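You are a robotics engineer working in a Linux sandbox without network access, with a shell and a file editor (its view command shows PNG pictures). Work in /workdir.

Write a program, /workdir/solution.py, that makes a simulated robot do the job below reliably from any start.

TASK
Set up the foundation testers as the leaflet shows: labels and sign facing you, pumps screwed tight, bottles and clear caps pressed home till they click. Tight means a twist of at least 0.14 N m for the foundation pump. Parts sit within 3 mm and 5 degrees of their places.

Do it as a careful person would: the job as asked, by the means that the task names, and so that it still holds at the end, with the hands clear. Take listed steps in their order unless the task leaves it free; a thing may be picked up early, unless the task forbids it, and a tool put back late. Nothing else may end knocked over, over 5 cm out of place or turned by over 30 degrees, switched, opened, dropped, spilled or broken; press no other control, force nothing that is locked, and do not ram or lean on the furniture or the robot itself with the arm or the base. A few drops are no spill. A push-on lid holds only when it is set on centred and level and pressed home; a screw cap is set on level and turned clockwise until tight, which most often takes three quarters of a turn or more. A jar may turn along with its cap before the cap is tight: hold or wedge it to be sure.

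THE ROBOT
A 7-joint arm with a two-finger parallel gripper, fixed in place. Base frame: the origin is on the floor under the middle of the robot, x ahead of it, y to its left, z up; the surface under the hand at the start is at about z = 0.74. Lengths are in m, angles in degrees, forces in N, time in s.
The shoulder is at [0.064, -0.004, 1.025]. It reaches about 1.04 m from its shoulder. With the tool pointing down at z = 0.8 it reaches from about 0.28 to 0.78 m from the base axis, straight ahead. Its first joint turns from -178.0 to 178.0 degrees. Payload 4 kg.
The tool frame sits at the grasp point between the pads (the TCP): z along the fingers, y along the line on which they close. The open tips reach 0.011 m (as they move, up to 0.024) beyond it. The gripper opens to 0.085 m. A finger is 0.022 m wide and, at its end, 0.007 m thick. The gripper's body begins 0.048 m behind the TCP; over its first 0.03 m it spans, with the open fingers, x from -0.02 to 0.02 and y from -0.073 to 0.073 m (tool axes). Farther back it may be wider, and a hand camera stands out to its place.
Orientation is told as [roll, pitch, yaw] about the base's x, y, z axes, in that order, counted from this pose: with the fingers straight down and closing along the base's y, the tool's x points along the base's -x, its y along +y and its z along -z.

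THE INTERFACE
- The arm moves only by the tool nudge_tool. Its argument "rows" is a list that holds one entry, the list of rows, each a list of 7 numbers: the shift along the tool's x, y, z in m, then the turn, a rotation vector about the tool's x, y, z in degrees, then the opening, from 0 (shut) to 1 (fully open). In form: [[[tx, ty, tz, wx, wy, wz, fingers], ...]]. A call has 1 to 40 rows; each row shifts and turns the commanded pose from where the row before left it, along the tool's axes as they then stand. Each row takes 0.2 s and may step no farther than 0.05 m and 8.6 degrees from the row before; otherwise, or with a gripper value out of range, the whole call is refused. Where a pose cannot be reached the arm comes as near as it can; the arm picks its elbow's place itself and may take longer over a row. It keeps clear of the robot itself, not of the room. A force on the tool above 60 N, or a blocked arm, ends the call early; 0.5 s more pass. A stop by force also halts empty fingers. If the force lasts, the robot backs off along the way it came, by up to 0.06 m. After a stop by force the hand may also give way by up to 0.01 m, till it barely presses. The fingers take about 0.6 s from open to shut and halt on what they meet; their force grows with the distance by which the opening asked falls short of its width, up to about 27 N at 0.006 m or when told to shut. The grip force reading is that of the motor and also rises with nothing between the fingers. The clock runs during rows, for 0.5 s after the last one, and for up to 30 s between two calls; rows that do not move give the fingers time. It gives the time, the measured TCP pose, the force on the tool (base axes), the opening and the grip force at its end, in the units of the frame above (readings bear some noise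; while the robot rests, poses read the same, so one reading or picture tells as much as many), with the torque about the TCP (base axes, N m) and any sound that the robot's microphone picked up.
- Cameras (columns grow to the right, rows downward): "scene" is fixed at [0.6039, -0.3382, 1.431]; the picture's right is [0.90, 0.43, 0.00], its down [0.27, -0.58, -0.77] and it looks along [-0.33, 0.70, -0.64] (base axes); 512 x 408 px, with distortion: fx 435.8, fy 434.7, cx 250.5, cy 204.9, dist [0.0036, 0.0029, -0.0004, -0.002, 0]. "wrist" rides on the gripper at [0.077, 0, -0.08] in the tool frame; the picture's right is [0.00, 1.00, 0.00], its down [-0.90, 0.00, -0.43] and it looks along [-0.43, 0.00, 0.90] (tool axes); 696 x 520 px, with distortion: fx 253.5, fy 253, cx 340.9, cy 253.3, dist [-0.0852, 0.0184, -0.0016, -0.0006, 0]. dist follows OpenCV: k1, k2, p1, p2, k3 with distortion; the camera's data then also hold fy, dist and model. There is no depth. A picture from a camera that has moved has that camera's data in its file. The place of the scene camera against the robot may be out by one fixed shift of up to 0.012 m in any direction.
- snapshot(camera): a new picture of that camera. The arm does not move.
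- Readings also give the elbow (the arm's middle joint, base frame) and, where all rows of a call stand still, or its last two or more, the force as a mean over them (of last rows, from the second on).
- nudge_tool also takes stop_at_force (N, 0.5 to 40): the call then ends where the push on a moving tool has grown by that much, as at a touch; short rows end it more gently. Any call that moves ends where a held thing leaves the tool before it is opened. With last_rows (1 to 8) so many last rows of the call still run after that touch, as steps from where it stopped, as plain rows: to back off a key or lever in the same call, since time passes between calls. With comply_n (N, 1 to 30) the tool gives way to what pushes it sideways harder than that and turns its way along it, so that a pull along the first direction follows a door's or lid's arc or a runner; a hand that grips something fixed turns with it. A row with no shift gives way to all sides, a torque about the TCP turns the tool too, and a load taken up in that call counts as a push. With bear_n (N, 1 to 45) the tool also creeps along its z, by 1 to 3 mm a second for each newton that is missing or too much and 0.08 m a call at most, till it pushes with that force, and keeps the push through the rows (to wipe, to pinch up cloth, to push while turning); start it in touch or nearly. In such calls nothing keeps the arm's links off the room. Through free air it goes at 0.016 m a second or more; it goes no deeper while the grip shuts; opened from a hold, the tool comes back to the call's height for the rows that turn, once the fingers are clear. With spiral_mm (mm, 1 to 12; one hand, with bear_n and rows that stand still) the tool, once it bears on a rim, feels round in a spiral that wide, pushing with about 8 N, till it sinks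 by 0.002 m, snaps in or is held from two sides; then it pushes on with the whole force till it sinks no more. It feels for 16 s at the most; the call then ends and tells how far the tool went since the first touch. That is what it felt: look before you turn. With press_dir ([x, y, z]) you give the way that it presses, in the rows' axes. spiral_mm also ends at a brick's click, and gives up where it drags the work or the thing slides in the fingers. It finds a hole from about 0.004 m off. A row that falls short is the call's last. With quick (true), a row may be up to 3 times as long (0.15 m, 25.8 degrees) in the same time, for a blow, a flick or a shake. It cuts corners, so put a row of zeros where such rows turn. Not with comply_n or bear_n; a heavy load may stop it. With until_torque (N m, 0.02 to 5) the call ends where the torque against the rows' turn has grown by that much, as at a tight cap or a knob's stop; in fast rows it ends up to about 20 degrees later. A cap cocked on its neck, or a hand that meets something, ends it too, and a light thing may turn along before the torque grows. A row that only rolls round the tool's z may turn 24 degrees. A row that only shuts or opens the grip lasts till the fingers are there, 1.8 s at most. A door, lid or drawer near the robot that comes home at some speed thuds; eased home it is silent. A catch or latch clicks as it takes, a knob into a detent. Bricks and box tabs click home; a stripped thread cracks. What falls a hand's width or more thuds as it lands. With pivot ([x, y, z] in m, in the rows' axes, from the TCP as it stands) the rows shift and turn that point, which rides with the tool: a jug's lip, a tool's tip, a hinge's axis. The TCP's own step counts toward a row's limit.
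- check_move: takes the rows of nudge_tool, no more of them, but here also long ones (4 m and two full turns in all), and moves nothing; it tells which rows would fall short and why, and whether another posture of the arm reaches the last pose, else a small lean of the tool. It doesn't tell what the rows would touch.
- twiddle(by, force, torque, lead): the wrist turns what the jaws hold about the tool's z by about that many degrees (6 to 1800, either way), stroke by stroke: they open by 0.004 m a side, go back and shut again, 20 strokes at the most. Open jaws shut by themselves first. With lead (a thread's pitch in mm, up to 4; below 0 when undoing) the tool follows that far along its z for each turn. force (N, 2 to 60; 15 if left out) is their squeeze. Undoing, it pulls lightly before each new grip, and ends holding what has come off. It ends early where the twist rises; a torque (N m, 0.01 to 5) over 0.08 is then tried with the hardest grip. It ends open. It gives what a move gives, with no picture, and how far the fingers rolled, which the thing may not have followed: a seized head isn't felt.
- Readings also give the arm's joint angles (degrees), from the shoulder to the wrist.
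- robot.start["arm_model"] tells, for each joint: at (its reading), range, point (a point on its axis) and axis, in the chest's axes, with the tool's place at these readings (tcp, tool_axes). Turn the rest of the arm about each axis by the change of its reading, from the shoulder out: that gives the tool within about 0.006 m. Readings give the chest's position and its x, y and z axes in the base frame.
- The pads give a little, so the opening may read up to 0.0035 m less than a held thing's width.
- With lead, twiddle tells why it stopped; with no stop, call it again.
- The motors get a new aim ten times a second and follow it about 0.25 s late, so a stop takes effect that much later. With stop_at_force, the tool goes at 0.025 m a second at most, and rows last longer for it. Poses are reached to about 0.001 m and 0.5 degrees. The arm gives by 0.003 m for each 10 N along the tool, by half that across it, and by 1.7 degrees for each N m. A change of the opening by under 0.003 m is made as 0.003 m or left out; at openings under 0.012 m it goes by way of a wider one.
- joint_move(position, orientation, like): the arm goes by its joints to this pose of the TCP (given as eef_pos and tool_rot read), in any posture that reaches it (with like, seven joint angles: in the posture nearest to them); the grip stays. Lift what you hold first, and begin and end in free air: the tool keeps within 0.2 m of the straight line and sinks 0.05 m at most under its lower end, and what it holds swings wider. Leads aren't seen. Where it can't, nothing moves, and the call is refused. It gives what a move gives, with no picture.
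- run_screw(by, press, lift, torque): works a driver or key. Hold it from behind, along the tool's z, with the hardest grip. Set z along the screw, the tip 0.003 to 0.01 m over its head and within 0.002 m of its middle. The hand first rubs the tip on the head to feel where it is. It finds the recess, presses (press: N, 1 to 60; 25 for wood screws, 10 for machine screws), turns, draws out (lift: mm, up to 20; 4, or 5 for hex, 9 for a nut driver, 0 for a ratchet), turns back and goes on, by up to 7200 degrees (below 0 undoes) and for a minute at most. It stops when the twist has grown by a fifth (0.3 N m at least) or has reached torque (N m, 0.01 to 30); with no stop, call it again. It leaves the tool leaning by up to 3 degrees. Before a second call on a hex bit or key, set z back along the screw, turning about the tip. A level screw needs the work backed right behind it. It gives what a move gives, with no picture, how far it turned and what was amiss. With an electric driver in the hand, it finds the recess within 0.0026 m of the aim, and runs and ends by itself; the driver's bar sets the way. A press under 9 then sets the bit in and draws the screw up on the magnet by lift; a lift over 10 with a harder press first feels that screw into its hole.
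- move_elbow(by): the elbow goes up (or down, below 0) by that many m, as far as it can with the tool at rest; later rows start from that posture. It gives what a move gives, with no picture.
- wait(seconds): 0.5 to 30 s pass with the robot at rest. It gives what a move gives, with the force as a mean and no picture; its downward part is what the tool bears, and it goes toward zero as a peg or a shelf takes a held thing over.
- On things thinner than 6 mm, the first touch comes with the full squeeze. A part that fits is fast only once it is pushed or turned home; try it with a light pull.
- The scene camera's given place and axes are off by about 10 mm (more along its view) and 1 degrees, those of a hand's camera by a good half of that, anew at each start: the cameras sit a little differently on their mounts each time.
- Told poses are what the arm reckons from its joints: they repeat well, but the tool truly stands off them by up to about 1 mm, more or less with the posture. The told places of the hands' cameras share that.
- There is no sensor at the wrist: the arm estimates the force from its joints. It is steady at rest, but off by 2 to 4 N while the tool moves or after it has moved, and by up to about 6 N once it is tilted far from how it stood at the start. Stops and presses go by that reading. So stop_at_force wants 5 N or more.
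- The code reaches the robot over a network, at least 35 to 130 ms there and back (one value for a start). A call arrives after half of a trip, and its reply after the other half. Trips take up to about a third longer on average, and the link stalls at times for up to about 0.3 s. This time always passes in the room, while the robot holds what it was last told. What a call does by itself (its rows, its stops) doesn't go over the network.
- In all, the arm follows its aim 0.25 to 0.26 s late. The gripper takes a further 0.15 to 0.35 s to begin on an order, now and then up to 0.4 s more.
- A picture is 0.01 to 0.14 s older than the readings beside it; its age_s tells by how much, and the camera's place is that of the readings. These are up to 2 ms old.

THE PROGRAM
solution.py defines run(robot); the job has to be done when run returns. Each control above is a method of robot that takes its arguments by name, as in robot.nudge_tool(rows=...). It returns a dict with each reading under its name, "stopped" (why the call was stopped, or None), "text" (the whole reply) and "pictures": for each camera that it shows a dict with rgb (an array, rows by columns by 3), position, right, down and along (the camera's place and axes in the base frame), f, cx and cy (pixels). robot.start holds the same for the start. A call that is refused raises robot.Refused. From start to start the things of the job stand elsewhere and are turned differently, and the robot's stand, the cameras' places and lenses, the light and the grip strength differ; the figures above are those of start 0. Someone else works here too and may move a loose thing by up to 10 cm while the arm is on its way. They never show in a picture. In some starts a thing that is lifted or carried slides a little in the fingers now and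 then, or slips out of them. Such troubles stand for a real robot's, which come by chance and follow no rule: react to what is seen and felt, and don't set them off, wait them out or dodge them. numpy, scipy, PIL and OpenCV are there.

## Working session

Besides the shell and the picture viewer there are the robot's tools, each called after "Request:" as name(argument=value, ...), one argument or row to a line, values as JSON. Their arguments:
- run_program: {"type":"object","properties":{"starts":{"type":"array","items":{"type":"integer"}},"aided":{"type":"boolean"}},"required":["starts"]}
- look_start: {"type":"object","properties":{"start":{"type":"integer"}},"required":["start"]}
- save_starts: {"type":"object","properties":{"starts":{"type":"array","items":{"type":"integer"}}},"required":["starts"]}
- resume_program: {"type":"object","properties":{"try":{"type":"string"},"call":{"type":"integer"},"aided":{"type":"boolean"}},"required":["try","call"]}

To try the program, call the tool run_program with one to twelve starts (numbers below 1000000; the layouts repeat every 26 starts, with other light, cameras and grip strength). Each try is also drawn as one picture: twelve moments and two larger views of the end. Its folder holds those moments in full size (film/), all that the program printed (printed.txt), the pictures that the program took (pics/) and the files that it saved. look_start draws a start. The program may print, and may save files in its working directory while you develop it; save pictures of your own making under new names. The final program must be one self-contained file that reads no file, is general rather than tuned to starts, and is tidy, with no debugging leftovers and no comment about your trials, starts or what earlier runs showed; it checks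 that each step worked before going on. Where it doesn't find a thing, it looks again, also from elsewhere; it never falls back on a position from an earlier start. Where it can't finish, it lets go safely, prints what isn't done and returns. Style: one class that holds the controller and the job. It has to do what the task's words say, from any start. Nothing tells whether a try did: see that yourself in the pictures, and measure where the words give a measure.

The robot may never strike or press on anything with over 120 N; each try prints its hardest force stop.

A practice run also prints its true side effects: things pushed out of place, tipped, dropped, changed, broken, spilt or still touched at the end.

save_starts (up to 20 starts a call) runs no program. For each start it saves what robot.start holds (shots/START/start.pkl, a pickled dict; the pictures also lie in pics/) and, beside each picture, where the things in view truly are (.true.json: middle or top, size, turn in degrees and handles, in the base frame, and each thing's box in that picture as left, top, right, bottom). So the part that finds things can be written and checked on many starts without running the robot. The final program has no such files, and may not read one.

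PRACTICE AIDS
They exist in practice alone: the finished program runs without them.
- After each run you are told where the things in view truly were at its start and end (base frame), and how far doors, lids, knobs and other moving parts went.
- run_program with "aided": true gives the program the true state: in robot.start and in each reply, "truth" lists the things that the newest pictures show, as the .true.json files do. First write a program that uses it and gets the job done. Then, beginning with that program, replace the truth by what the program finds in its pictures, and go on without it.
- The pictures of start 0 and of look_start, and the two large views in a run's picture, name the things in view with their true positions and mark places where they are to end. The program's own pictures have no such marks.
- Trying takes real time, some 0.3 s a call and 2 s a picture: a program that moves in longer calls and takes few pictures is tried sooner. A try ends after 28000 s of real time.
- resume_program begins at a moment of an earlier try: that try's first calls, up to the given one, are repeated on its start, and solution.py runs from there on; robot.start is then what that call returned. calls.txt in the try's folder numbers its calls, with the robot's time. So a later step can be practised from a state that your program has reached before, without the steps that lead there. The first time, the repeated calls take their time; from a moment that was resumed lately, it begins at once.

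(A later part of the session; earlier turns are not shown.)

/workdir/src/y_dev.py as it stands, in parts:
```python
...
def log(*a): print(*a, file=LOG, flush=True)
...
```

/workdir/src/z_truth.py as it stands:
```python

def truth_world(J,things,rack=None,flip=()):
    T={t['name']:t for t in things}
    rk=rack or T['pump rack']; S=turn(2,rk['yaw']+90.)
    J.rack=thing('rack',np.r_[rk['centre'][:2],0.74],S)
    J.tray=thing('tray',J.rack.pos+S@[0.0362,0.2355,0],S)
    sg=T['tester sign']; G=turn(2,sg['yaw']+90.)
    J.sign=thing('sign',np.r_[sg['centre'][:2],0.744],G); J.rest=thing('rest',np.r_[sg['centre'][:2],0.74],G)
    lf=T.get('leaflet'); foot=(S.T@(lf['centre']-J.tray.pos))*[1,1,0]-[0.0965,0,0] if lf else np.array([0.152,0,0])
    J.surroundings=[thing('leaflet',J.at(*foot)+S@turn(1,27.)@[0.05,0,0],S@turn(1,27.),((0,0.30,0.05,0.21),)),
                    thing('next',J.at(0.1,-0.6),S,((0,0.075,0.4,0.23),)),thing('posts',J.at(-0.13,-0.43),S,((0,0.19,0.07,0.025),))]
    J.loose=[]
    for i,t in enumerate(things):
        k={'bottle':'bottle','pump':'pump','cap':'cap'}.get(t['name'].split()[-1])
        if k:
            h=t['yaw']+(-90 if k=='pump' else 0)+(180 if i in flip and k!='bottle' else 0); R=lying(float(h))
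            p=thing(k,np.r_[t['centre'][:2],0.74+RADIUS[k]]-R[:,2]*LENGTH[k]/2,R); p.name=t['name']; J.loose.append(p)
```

```bash
cd /workdir; cat > lg.sh <<'E'
#!/bin/bash
# compact log: lg.sh run [from] [to]
cat runs/$1*/log.txt | grep -vE "^      (rac|res|sig|bot|pum|cap|print|sharp)" | sed -e "s/stopped in row [0-9]*: the force on the tool changed.*/TOUCH/" -e "s/nudge_tool //" -e "s/'//g" -e 's/  */ /g' | sed -n "${2:-1},${3:-1000}p" | cut -c1-${4:-190}
E
chmod +x lg.sh; ./lg.sh 023_start27 1 150
```

```text
survey #28 t=50 (62s) gain 1.00 tray sup 0.97 yaw 0.02 [ 0.4957 -0.2347 0.74 ] [ 2.8 1. 10.5 -0.1 -0. -0. ]
== bottle #28 t=50
 inspect #32 boti=i-0.05 d(0.8,0.2,0.0) y-1 t90 s0.93/207
 take #32 t=70 bottle cost 1.6 lean 30.0 open 0.056 [-35. 44. 0. 90. -41. 49. -70.]
 still bottle s0.95/52 shift 0.9
 carry cost 0.2 w 0.0361 [-47. 39. 0. 120. 3. -39. -1.]
 held #44 bot^?=i9.00 d(0.1,-1.0,-0.4) y180 t1 s0.00/0
 still rack s0.00/0 shift 0.0
 #51 {stop_at_force: 6} z=0.8581 F=[0.3, -1.5, 1.5] w=0.0361 ["TOUCH
 let go at [-0.2 0.5 0.1]
 left #54 bot^i=i-0.05 d(0.2,-1.2,-0.5) y-180 t0 s0.93/207
 label True bot^i=i-0.05 d(0.2,-1.2,-0.5) y90 t0 s0.93/207
 take #74 t=136 bottle cost 0.7 lean - open 0.056 [-46. 54. 0. 41. -0. 85. -89.]
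 carry cost 0.2 w 0.0361 [-22. 30. 0. 98. -0. 51. 22.]
 held #84 bot^?=i9.00 d(-0.1,0.0,-0.9) y90 t1 s0.00/0
 #86 {bear_n: 24, spiral_mm: 5} z=0.8131 F=[-0.9, -7.5, 8.1] w=0.0361 [the tool went since the first touch: [0.0001, 0.0008, -0.0003]]
 #87 {bear_n: 30, spiral_mm: 5} z=0.8130 F=[1.4, -1.3, 3.0] w=0.0367 [the tool went since the first touch: [0.0001, -0.0001, 0.0], stopped in row 15: it sank and bears again, or is held from
 let go at [0.6 0.5 1.1]
 left #90 bot^i=i-0.05 d(0.3,-0.3,1.5) y91 t0 s0.93/207
== bottle #90 t=198
 inspect #97 botm=m-1.31 d(0.3,-0.0,0.0) y-0 t90 s0.86/173
 take #97 t=210 bottle cost 1.8 lean 45.0 open 0.056 [-49. 37. 0. 128. 127. -53. -17.]
 still bottle s0.97/34 shift 1.3
 REFUSED joint_move it found no way there; nothing moved [-40. 40. 0. 72. 79. 39. 29.]
 carry cost 0.4 w 0.0361 [-33. 58. 0. 54. 39. 92. 56.]
 held #118 bot^?=m9.00 d(-2.0,-0.7,-0.9) y-180 t4 s0.00/0
 still rack s1.00/53 shift 1.1
 #121 {stop_at_force: 6} z=0.8631 F=[0.9, 0.2, 2.2] w=0.0361 ["TOUCH
 let go at [-0.1 -0. 2.1]
 left #124 bot^m=m-1.31 d(-4.8,-3.0,-0.5) y-180 t0 s0.86/173
 label True bot^m=m-1.31 d(-4.8,-3.0,-0.5) y90 t0 s0.86/173
 take #138 t=279 bottle cost 0.5 lean - open 0.056 [-54. 42. 0. 65. -0. 73. -6.]
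 carry cost 0.6 w 0.0361 [ -35. 37. 0. 85. 0. 58. -145.]
 held #146 bot^?=m9.00 d(-0.1,-0.3,0.3) y90 t0 s0.00/0
 #148 {bear_n: 24, spiral_mm: 5} z=0.8123 F=[5.5, -3.2, -1.6] w=0.0361 [the tool went since the first touch: [-0.0004, 0.0007, -0.001], heard: snap, stopped in row 15: it sank and bears agai
 let go at [-0.1 0.3 0.2]
 left #151 bot^m=m-1.31 d(0.2,-0.3,0.5) y90 t0 s0.86/173
== bottle #151 t=317
 inspect #158 both=h-0.64 d(1.3,-0.2,0.0) y-0 t90 s0.82/235
 take #158 t=343 bottle cost 1.2 lean 0.0 open 0.056 [-27. 24. 0. 123. -0. 34. 8.]
 still bottle s0.64/26 shift 1.7
 carry cost 1.3 w 0.0361 [ -7. 25. 0. 120. -0. 35. -93.]
 held #166 bot?=h9.00 d(-0.5,-1.2,0.1) y-154 t90 s0.00/0
 #168 {stop_at_force: 6} z=0.7700 F=[1.0, 0.3, 0.7] w=0.0361 ["TOUCH
 let go at [0.4 0.6 0.1]
 left #171 both=h-0.64 d(0.3,-0.3,0.0) y-1 t90 s0.82/235
 inspect #177 both=h-0.76 d(0.9,-0.6,0.0) y0 t90 s0.82/235
 take #177 t=385 bottle cost 1.3 lean 45.0 open 0.056 [ 38. 44. 20. 110. 30. 56. -142.]
 still bottle s1.00/37 shift 0.7
 carry cost 0.5 w 0.0361 [-66. 49. 0. 75. -53. 61. -70.]
 held #190 bot^?=h9.00 d(0.3,0.6,-0.1) y-180 t0 s0.00/0
 still rack s1.00/52 shift 1.4
 #193 {stop_at_force: 6} z=0.8612 F=[-0.6, 1.3, 1.0] w=0.0361 ["TOUCH
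 let go at [-0.5 -0.3 0.1]
 left #196 bot^h=h-0.76 d(0.2,-0.2,-0.5) y-180 t0 s0.82/235
 label True bot^h=h-0.76 d(0.2,-0.2,-0.5) y90 t0 s0.82/235
 take #210 t=440 bottle cost 0.6 lean - open 0.056 [-46. 54. 0. 41. -0. 85. -29.]
 carry cost 0.9 w 0.0361 [-29. 33. 0. 93. -0. 54. 29.]
 held #221 bot^?=h9.00 d(-0.7,-0.1,-0.5) y90 t0 s0.00/0
 #225 {bear_n: 24, spiral_mm: 5} z=0.8133 F=[0.9, -1.9, 7.6] w=0.0361 [the tool went since the first touch: [0.0001, 0.0004, 0.0]]
 #226 {bear_n: 30, spiral_mm: 5} z=0.8133 F=[-0.7, -3.6, 8.9] w=0.0361 [the tool went since the first touch: [0.0005, 0.0002, 0.0]]
 let go at [0.5 0.8 1.4]
 left #229 bot^h=h-0.76 d(0.3,-0.3,1.5) y89 t0 s0.82/235
== pump #229 t=507
 inspect #236 pum d(0.3,0.0,0.0) y91 t90 s0.59/93
 take #236 t=526 pump cost 6.9 lean 45.0 open 0.046 [ -23. 66. 40. 62. -14. 102. -145.]
 still pump s0.54/13 shift 0.6
 carry cost 4.2 w 0.0253 [-33. 59. 0. 54. 39. 91. 55.]
 held #248 pum^ d(1.3,0.3,0.3) y165 t5 s0.00/0
 still rack s1.00/56 shift 1.1
 #251 {stop_at_force: 6} z=0.8808 F=[0.7, 0.0, 2.4] w=0.0253 ["TOUCH
 #252 {stop_at_force: 6} z=0.8808 F=[0.8, 0.0, 2.6] w=0.0253 ["TOUCH
 #253 {bear_n: 9, spiral_mm: 5} z=0.8460 F=[3.7, 1.3, 1.1] w=0.0253 [the tool went since the first touch: [-0.0347, -0.0201, -0.0347], stopped in row 15: it sank and bears again, or is held 
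!! SETBACK #253 the pump met something before it was down
 carry cost 0.0 w 0.0253 [ -23. 66. 40. 62. -14. 102. -145.]
 held #258 pum d(-0.1,0.1,7.1) y49 t103 s0.00/0
 #264 {stop_at_force: 6} z=0.7654 F=[1.0, -0.4, 1.3] w=0.0253 ["TOUCH
 let go at [-0.3 -0.2 -1.4]
 left #267 pum d(-4.7,2.0,0.0) y91 t90 s0.59/93
survey #287 t=638 (39s) gain 1.00 tray sup 0.97 yaw 0.02 [ 0.4957 -0.2347 0.74 ] [ 2.8 1. 10.5 -0.1 -0. -0. ]
== pump #287 t=638
 inspect #294 pum d(0.6,0.0,0.0) y91 t90 s0.62/96
 take #294 t=666 pump cost 6.9 lean 45.0 open 0.046 [ -23. 65. 40. 64. -13. 100. -144.]
 still pump s0.54/13 shift 0.7
 carry cost 4.2 w 0.0253 [-33. 50. 0. 74. 46. 74. 57.]
 held #306 pum^ d(-1.1,-1.1,1.4) y165 t1 s0.00/0
 still rack s1.00/51 shift 1.5
 #311 {stop_at_force: 6} z=0.8257 F=[1.7, 0.2, 3.0] w=0.0253 ["TOUCH
 let go at [ 0.5 -0.2 -2.3]
 left #314 pum^ d(-0.8,-0.8,-1.0) y165 t0 s0.62/96
 take #314 t=713 pump cost 2.5 lean - open 0.046 [-56. 44. 0. 69. -0. 68. 11.]
 carry cost 0.4 w 0.0253 [-22. 27. 0. 95. -0. 57. 7.]
 held #324 pum^ d(0.1,0.2,-1.2) y165 t1 s0.00/0
 #327 {bear_n: 9, spiral_mm: 5} z=0.8501 F=[4.9, 5.3, 7.0] w=0.0253 [the tool went since the first touch: [-0.0003, -0.0025, -0.0018]]
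 #328 twiddle {by: 1200, force: 25, torque: 0.26, lead: 3} z=0.8452 F=[0.3, -0.4, 0.5] w=0.0387 [fingers rolled: 902.0, strokes: 7, stopped: the twist at the wrist rose to the torque asked f
 #329 twiddle {by: 1200, force: 25, torque: 0.26, lead: 3} z=0.8455 F=[1.8, 0.0, -0.4] w=0.0387 [fingers rolled: 9.0, strokes: 2, stopped: the twist at the wrist rose to the torque asked for
 let go at [ 0.3 -0.5 -4.7]
 left #332 pum^ d(0.3,-0.3,1.0) y-16 t0 s0.62/96
== pump #332 t=840
 inspect #340 pum d(0.2,-0.0,0.0) y90 t90 s0.73/120
 take #340 t=858 pump cost 5.5 lean 0.0 open 0.046 [ -35. 60. 0. 47. 0. 73. -118.]
 still pump s0.68/28 shift 0.4
 carry cost 1.2 w 0.0253 [-48. 31. 0. 108. 0. 41. 108.]
 held #353 pum d(-0.7,-0.7,-1.0) y90 t90 s0.00/0
 #355 {stop_at_force: 6} z=0.7664 F=[1.7, 0.7, 2.8] w=0.0253 ["TOUCH
 let go at [-0.2 0.3 0.3]
 left #358 pum d(-0.8,-0.3,0.0) y90 t90 s0.73/120
 inspect #363 pum d(0.7,-0.2,0.0) y90 t90 s0.73/120
 take #363 t=914 pump cost 5.8 lean 45.0 open 0.046 [-83. 54. -20. 86. -19. 73. 138.]
 still pump s0.53/12 shift 1.0
 carry cost 4.2 w 0.0253 [-35. 58. 0. 57. 40. 88. 55.]
 held #375 pum^ d(-1.5,-0.9,2.0) y15 t3 s0.00/0
 still rack s1.00/64 shift 1.3
 #378 {stop_at_force: 6} z=0.8257 F=[1.4, 0.0, 2.0] w=0.0253 ["TOUCH
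 let go at [-0.3 0.4 -2.1]
 left #381 pum^ d(-1.8,-0.8,-1.0) y15 t0 s0.73/120
 take #381 t=948 pump cost 2.4 lean - open 0.046 [-56. 44. 0. 69. -0. 68. -4.]
 carry cost 0.2 w 0.0253 [-35. 35. 0. 82. -0. 63. 80.]
 held #390 pum^ d(-0.8,-0.4,-0.7) y15 t0 s0.00/0
 #393 {bear_n: 9, spiral_mm: 5} z=0.8498 F=[-13.3, -7.1, 11.3] w=0.0253 [the tool went since the first touch: [0.0007, 0.0005, -0.001]]
 #394 twiddle {by: 1200, force: 25, torque: 0.26, lead: 3} z=0.8429 F=[-0.3, -0.6, 0.9] w=0.0385 [fingers rolled: 885.0, strokes: 7, stopped: the twist at the wrist rose to the torque asked 
 #395 twiddle {by: 1200, force: 25, torque: 0.26, lead: 3} z=0.8429 F=[1.6, -0.3, 2.8] w=0.0385 [fingers rolled: 0.0, strokes: 2, stopped: the twist at the wrist rose to the torque asked for
 let go at [ 0.7 0.5 -7. ]
 left #398 pum^ d(0.2,-0.3,0.0) y-165 t0 s0.73/120
== pump #398 t=1077
 inspect #404 pum d(0.7,0.3,0.0) y91 t90 s0.75/133
 take #404 t=1091 pump cost 0.4 lean 0.0 open 0.046 [-37. 54. 0. 60. -0. 66. 7.]
 still pump s0.63/21 shift 0.8
 carry cost 1.4 w 0.0253 [-42. 31. 0. 108. -0. 41. -78.]
 held #415 pum d(-0.1,-0.5,-0.9) y90 t90 s0.00/0
 #420 {stop_at_force: 6} z=0.7662 F=[0.9, -0.9, 1.5] w=0.0253 ["TOUCH
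 let go at [-0.6 0.5 0.1]
 left #423 pum d(-0.8,-0.3,0.0) y90 t90 s0.75/133
!! SETBACK #430 the pump is not where it was seen
survey #448 t=1171 (26s) gain 1.00 tray sup 0.97 yaw 0.02 [ 0.4957 -0.2347 0.74 ] [ 2.8 1. 10.5 -0.1 -0. -0. ]
== pump #448 t=1171
 inspect #455 pum d(0.7,-0.3,0.0) y90 t90 s0.65/141
 take #455 t=1194 pump cost 5.6 lean 52.0 open 0.046 [-82. 57. -20. 86. -25. 74. 140.]
 still pump s0.42/0 shift 0.6
 carry cost 3.2 w 0.0253 [-30. 60. 0. 47. 37. 86. 68.]
 held #466 pum^ d(-1.8,-1.5,0.3) y165 t0 s0.00/0
 still rack s1.00/63 shift 1.1
 #469 {stop_at_force: 6} z=0.8287 F=[2.6, 1.2, 2.2] w=0.0253 ["TOUCH
 let go at [ 0.6 0.2 -1.8]
 left #472 pum^ d(-0.3,-1.3,-1.0) y165 t0 s0.65/141
 take #472 t=1228 pump cost 2.8 lean - open 0.046 [-48. 53. 0. 50. -0. 77. 3.]
 carry cost 0.3 w 0.0253 [-29. 31. 0. 90. -0. 60. 14.]
 held #480 pum^ d(0.0,-0.7,-0.8) y165 t0 s0.00/0
 #487 {bear_n: 9, spiral_mm: 5} z=0.8498 F=[-0.1, 4.7, 10.2] w=0.0255 [the tool went since the first touch: [0.0003, -0.0036, -0.002]]
 #488 twiddle {by: 1200, force: 25, torque: 0.26, lead: 3} z=0.8458 F=[1.6, 1.3, 1.6] w=0.0387 [fingers rolled: 902.0, strokes: 7, stopped: the twist at the wrist rose to the torque asked fo
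```

```bash
cd /workdir && ./lg.sh 023_start27 151 260 230 | grep -vE "inspect|still|carry|take"; grep -h "spiral" runs/023*/log.txt | grep -o "'stopped.*" | sort | uniq -c;  grep -E "#(86|87|148|225|226) " runs/023_start27/log.txt | cut -c1-330; grep -E "^(8[4-8]|14[6-9]|22[3-7]) " runs/023_start27/calls.txt | tr '\n' ';'
```

```text
 #489 twiddle {by: 1200, force: 25, torque: 0.26, lead: 3} z=0.8461 F=[1.2, 0.9, 0.2] w=0.0387 [fingers rolled: 2.0, strokes: 2, stopped: the twist at the wrist rose to the torque asked for]
 let go at [ 0.6 -0.4 -3.8]
 left #492 pum^ d(0.3,-0.3,1.0) y-17 t0 s0.65/141
== cap #492 t=1357
 held #512 cap^ d(-1.2,0.3,1.2) y178 t0 s0.00/0
 #515 {stop_at_force: 6} z=0.8380 F=[2.0, -0.4, 3.2] w=0.0319 ["TOUCH
 let go at [ 0. -0.1 -0.8]
 left #518 cap^ d(-0.8,-0.9,-0.5) y178 t0 s0.80/103
 held #528 cap^ d(-0.8,-0.5,-0.3) y178 t0 s0.00/0
 #531 {bear_n: 26, spiral_mm: 5} z=0.8609 F=[4.4, 1.2, 7.4] w=0.0317 [the tool went since the first touch: [-0.0037, -0.0033, 0.0005]]
 #532 {bear_n: 32, spiral_mm: 5} z=0.8601 F=[1.4, -0.1, 8.1] w=0.0312 [the tool went since the first touch: [0.0025, 0.0047, -0.0006]]
!! SETBACK #532 the cap did not click on
 held #536 cap^ d(0.1,-0.0,-0.0) y179 t2 s0.00/0
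 #542 {stop_at_force: 6} z=0.8440 F=[2.0, -0.9, 3.1] w=0.0312 ["TOUCH
 let go at [-0.3 0.2 0. ]
 left #545 cap^ d(-0.8,0.1,-0.5) y179 t0 s0.80/103
survey #564 t=1532 (32s) gain 1.00 tray sup 0.97 yaw 0.02 [ 0.4957 -0.2347 0.74 ] [ 2.8 1. 10.5 -0.1 -0. -0. ]
== cap #564 t=1532
 held #572 cap^ d(-1.0,-0.3,0.0) y179 t0 s0.00/0
 #575 {bear_n: 26, spiral_mm: 5} z=0.8601 F=[7.0, -0.7, 7.7] w=0.0312 [the tool went since the first touch: [-0.005, -0.0008, 0.0003]]
 #576 {bear_n: 32, spiral_mm: 5} z=0.8595 F=[0.0, -0.9, 11.9] w=0.0312 [the tool went since the first touch: [0.0059, 0.0039, -0.0005]]
 let go at [1.7 3. 2. ]
 left #579 cap^ d(0.3,-0.3,2.5) y176 t0 s0.80/103
== cap #579 t=1595
 held #602 cap^ d(0.8,0.7,-0.1) y136 t0 s0.00/0
 #605 {stop_at_force: 6} z=0.8366 F=[0.0, -0.3, 1.3] w=0.0312 ["TOUCH
 let go at [-0.5 0.3 -0.1]
 left #608 cap^ d(0.2,0.6,-0.5) y136 t0 s0.77/88
 held #617 cap^ d(-0.2,-0.5,0.3) y134 t1 s0.00/0
 #620 {bear_n: 26, spiral_mm: 5} z=0.8569 F=[-1.0, -0.6, 9.9] w=0.0312 [the tool went since the first touch: [0.0005, 0.001, -0.0001]]
 #621 {bear_n: 32, spiral_mm: 5} z=0.8554 F=[2.4, -1.9, 0.8] w=0.0312 [the tool went since the first touch: [-0.0011, -0.0003, -0.0014], heard: snap, stopped in row 15: it sank and bears again, or is held from two sides; the comma
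 let go at [-0.2 0.2 -2.5]
 left #624 cap^ d(0.2,-0.3,0.5) y135 t0 s0.77/88
== cap #624 t=1715
 held #643 cap^ d(-1.2,-0.5,0.9) y-179 t0 s0.00/0
 #650 {stop_at_force: 6} z=0.8382 F=[1.4, 0.3, 2.8] w=0.0323 ["TOUCH
 let go at [ 0.2 0.4 -0.7]
 left #653 cap^ d(-0.8,-0.4,-0.5) y-179 t0 s0.95/99
 held #662 cap^ d(-1.0,-0.2,-0.0) y-179 t0 s0.00/0
 #665 {bear_n: 26, spiral_mm: 5} z=0.8558 F=[0.9, 0.5, 0.2] w=0.0323 [the tool went since the first touch: [0.0005, 0.0013, -0.0044], heard: snap, snap, stopped in row 15: it sank and bears again, or is held from two sides; the co
 let go at [ 1.3 1. -2. ]
 left #668 cap^ d(0.3,-0.3,0.5) y-177 t0 s0.95/99
== sign #668 t=1799
 held #676 sig^ d(-0.7,0.0,0.3) y90 t0 s0.00/0
 let go at [ 0.3 -0.3 -0.2]
 left #681 sig^ d(2.3,-0.4,0.0) y90 t1 s0.00/0
      9 'stopped in row 15: it sank and bears again, or is held from two sides; the commanded pose is now the measured one']
      #86 nudge_tool {'bear_n': 24, 'spiral_mm': 5} z=0.8131 F=[-0.9, -7.5, 8.1] w=0.0361 ['the tool went since the first touch: [0.0001, 0.0008, -0.0003]']
      #87 nudge_tool {'bear_n': 30, 'spiral_mm': 5} z=0.8130 F=[1.4, -1.3, 3.0] w=0.0367 ['the tool went since the first touch: [0.0001, -0.0001, 0.0]', 'stopped in row 15: it sank and bears again, or is held from two sides; the commanded pose is now the measured one']
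      #148 nudge_tool {'bear_n': 24, 'spiral_mm': 5} z=0.8123 F=[5.5, -3.2, -1.6] w=0.0361 ['the tool went since the first touch: [-0.0004, 0.0007, -0.001]', 'heard: snap', 'stopped in row 15: it sank and bears again, or is held from two sides; the commanded pose is now the measured one']
      #225 nudge_tool {'bear_n': 24, 'spiral_mm': 5} z=0.8133 F=[0.9, -1.9, 7.6] w=0.0361 ['the tool went since the first touch: [0.0001, 0.0004, 0.0]']
      #226 nudge_tool {'bear_n': 30, 'spiral_mm': 5} z=0.8133 F=[-0.7, -3.6, 8.9] w=0.0361 ['the tool went since the first touch: [0.0005, 0.0002, 0.0]']
84 164.0 s snapshot;85 165.2 s nudge_tool;86 183.8 s nudge_tool;87 195.1 s nudge_tool;88 196.4 s nudge_tool;146 303.7 s nudge_tool;147 313.6 s nudge_tool;148 315.4 s nudge_tool;149 316.9 s nudge_tool;223 468.0 s nudge_tool;224 486.8 s nudge_tool;225 503.6 s nudge_tool;226 505.4 s nudge_tool;227 507.0 s nudge_tool;
```

```bash
cd /workdir && ls && wc -l src/*.py && cat build.sh
```

```text
all
ba.py
build.sh
cal008.pkl
cam.py
coarse.py
corr0.npy
dev.py
explore1.py
explore2.py
explore3.py
fit0.py
fit1.py
lg.sh
mont.py
off.py
ortho.py
p1.py
pics
pp.sh
runs
shots
solution.py
src
start0
start0.pkl
survey.py
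t.py
t10.py
t11.py
t12.py
t13.py
t2.py
t3.py
t4.py
t5.pkl
t5.py
t6.py
t7.py
t8.py
t9.py
tray0.npy
v
x1.py
x2.py
x3.py
x4.py
x5.py
x6.py
x7.py
x8.py
  191 src/a_head.py
  134 src/b_geom.py
  297 src/c_motion.py
  154 src/d_plan.py
  252 src/e_see.py
  167 src/f_look.py
  240 src/g_job.py
   79 src/y_dev.py
   17 src/z_truth.py
 1531 total
#!/bin/bash
# usage: build.sh main.py  (dev)   |  build.sh (final)
cd /workdir
if [ -n "$1" ]; then cat src/[a-x]_*.py src/y_dev.py src/z_truth.py "$1" > solution.py; else cat src/[a-x]_*.py src/final_run.txt > solution.py; fi
python3 -c "import ast;ast.parse(open('solution.py').read())"
```

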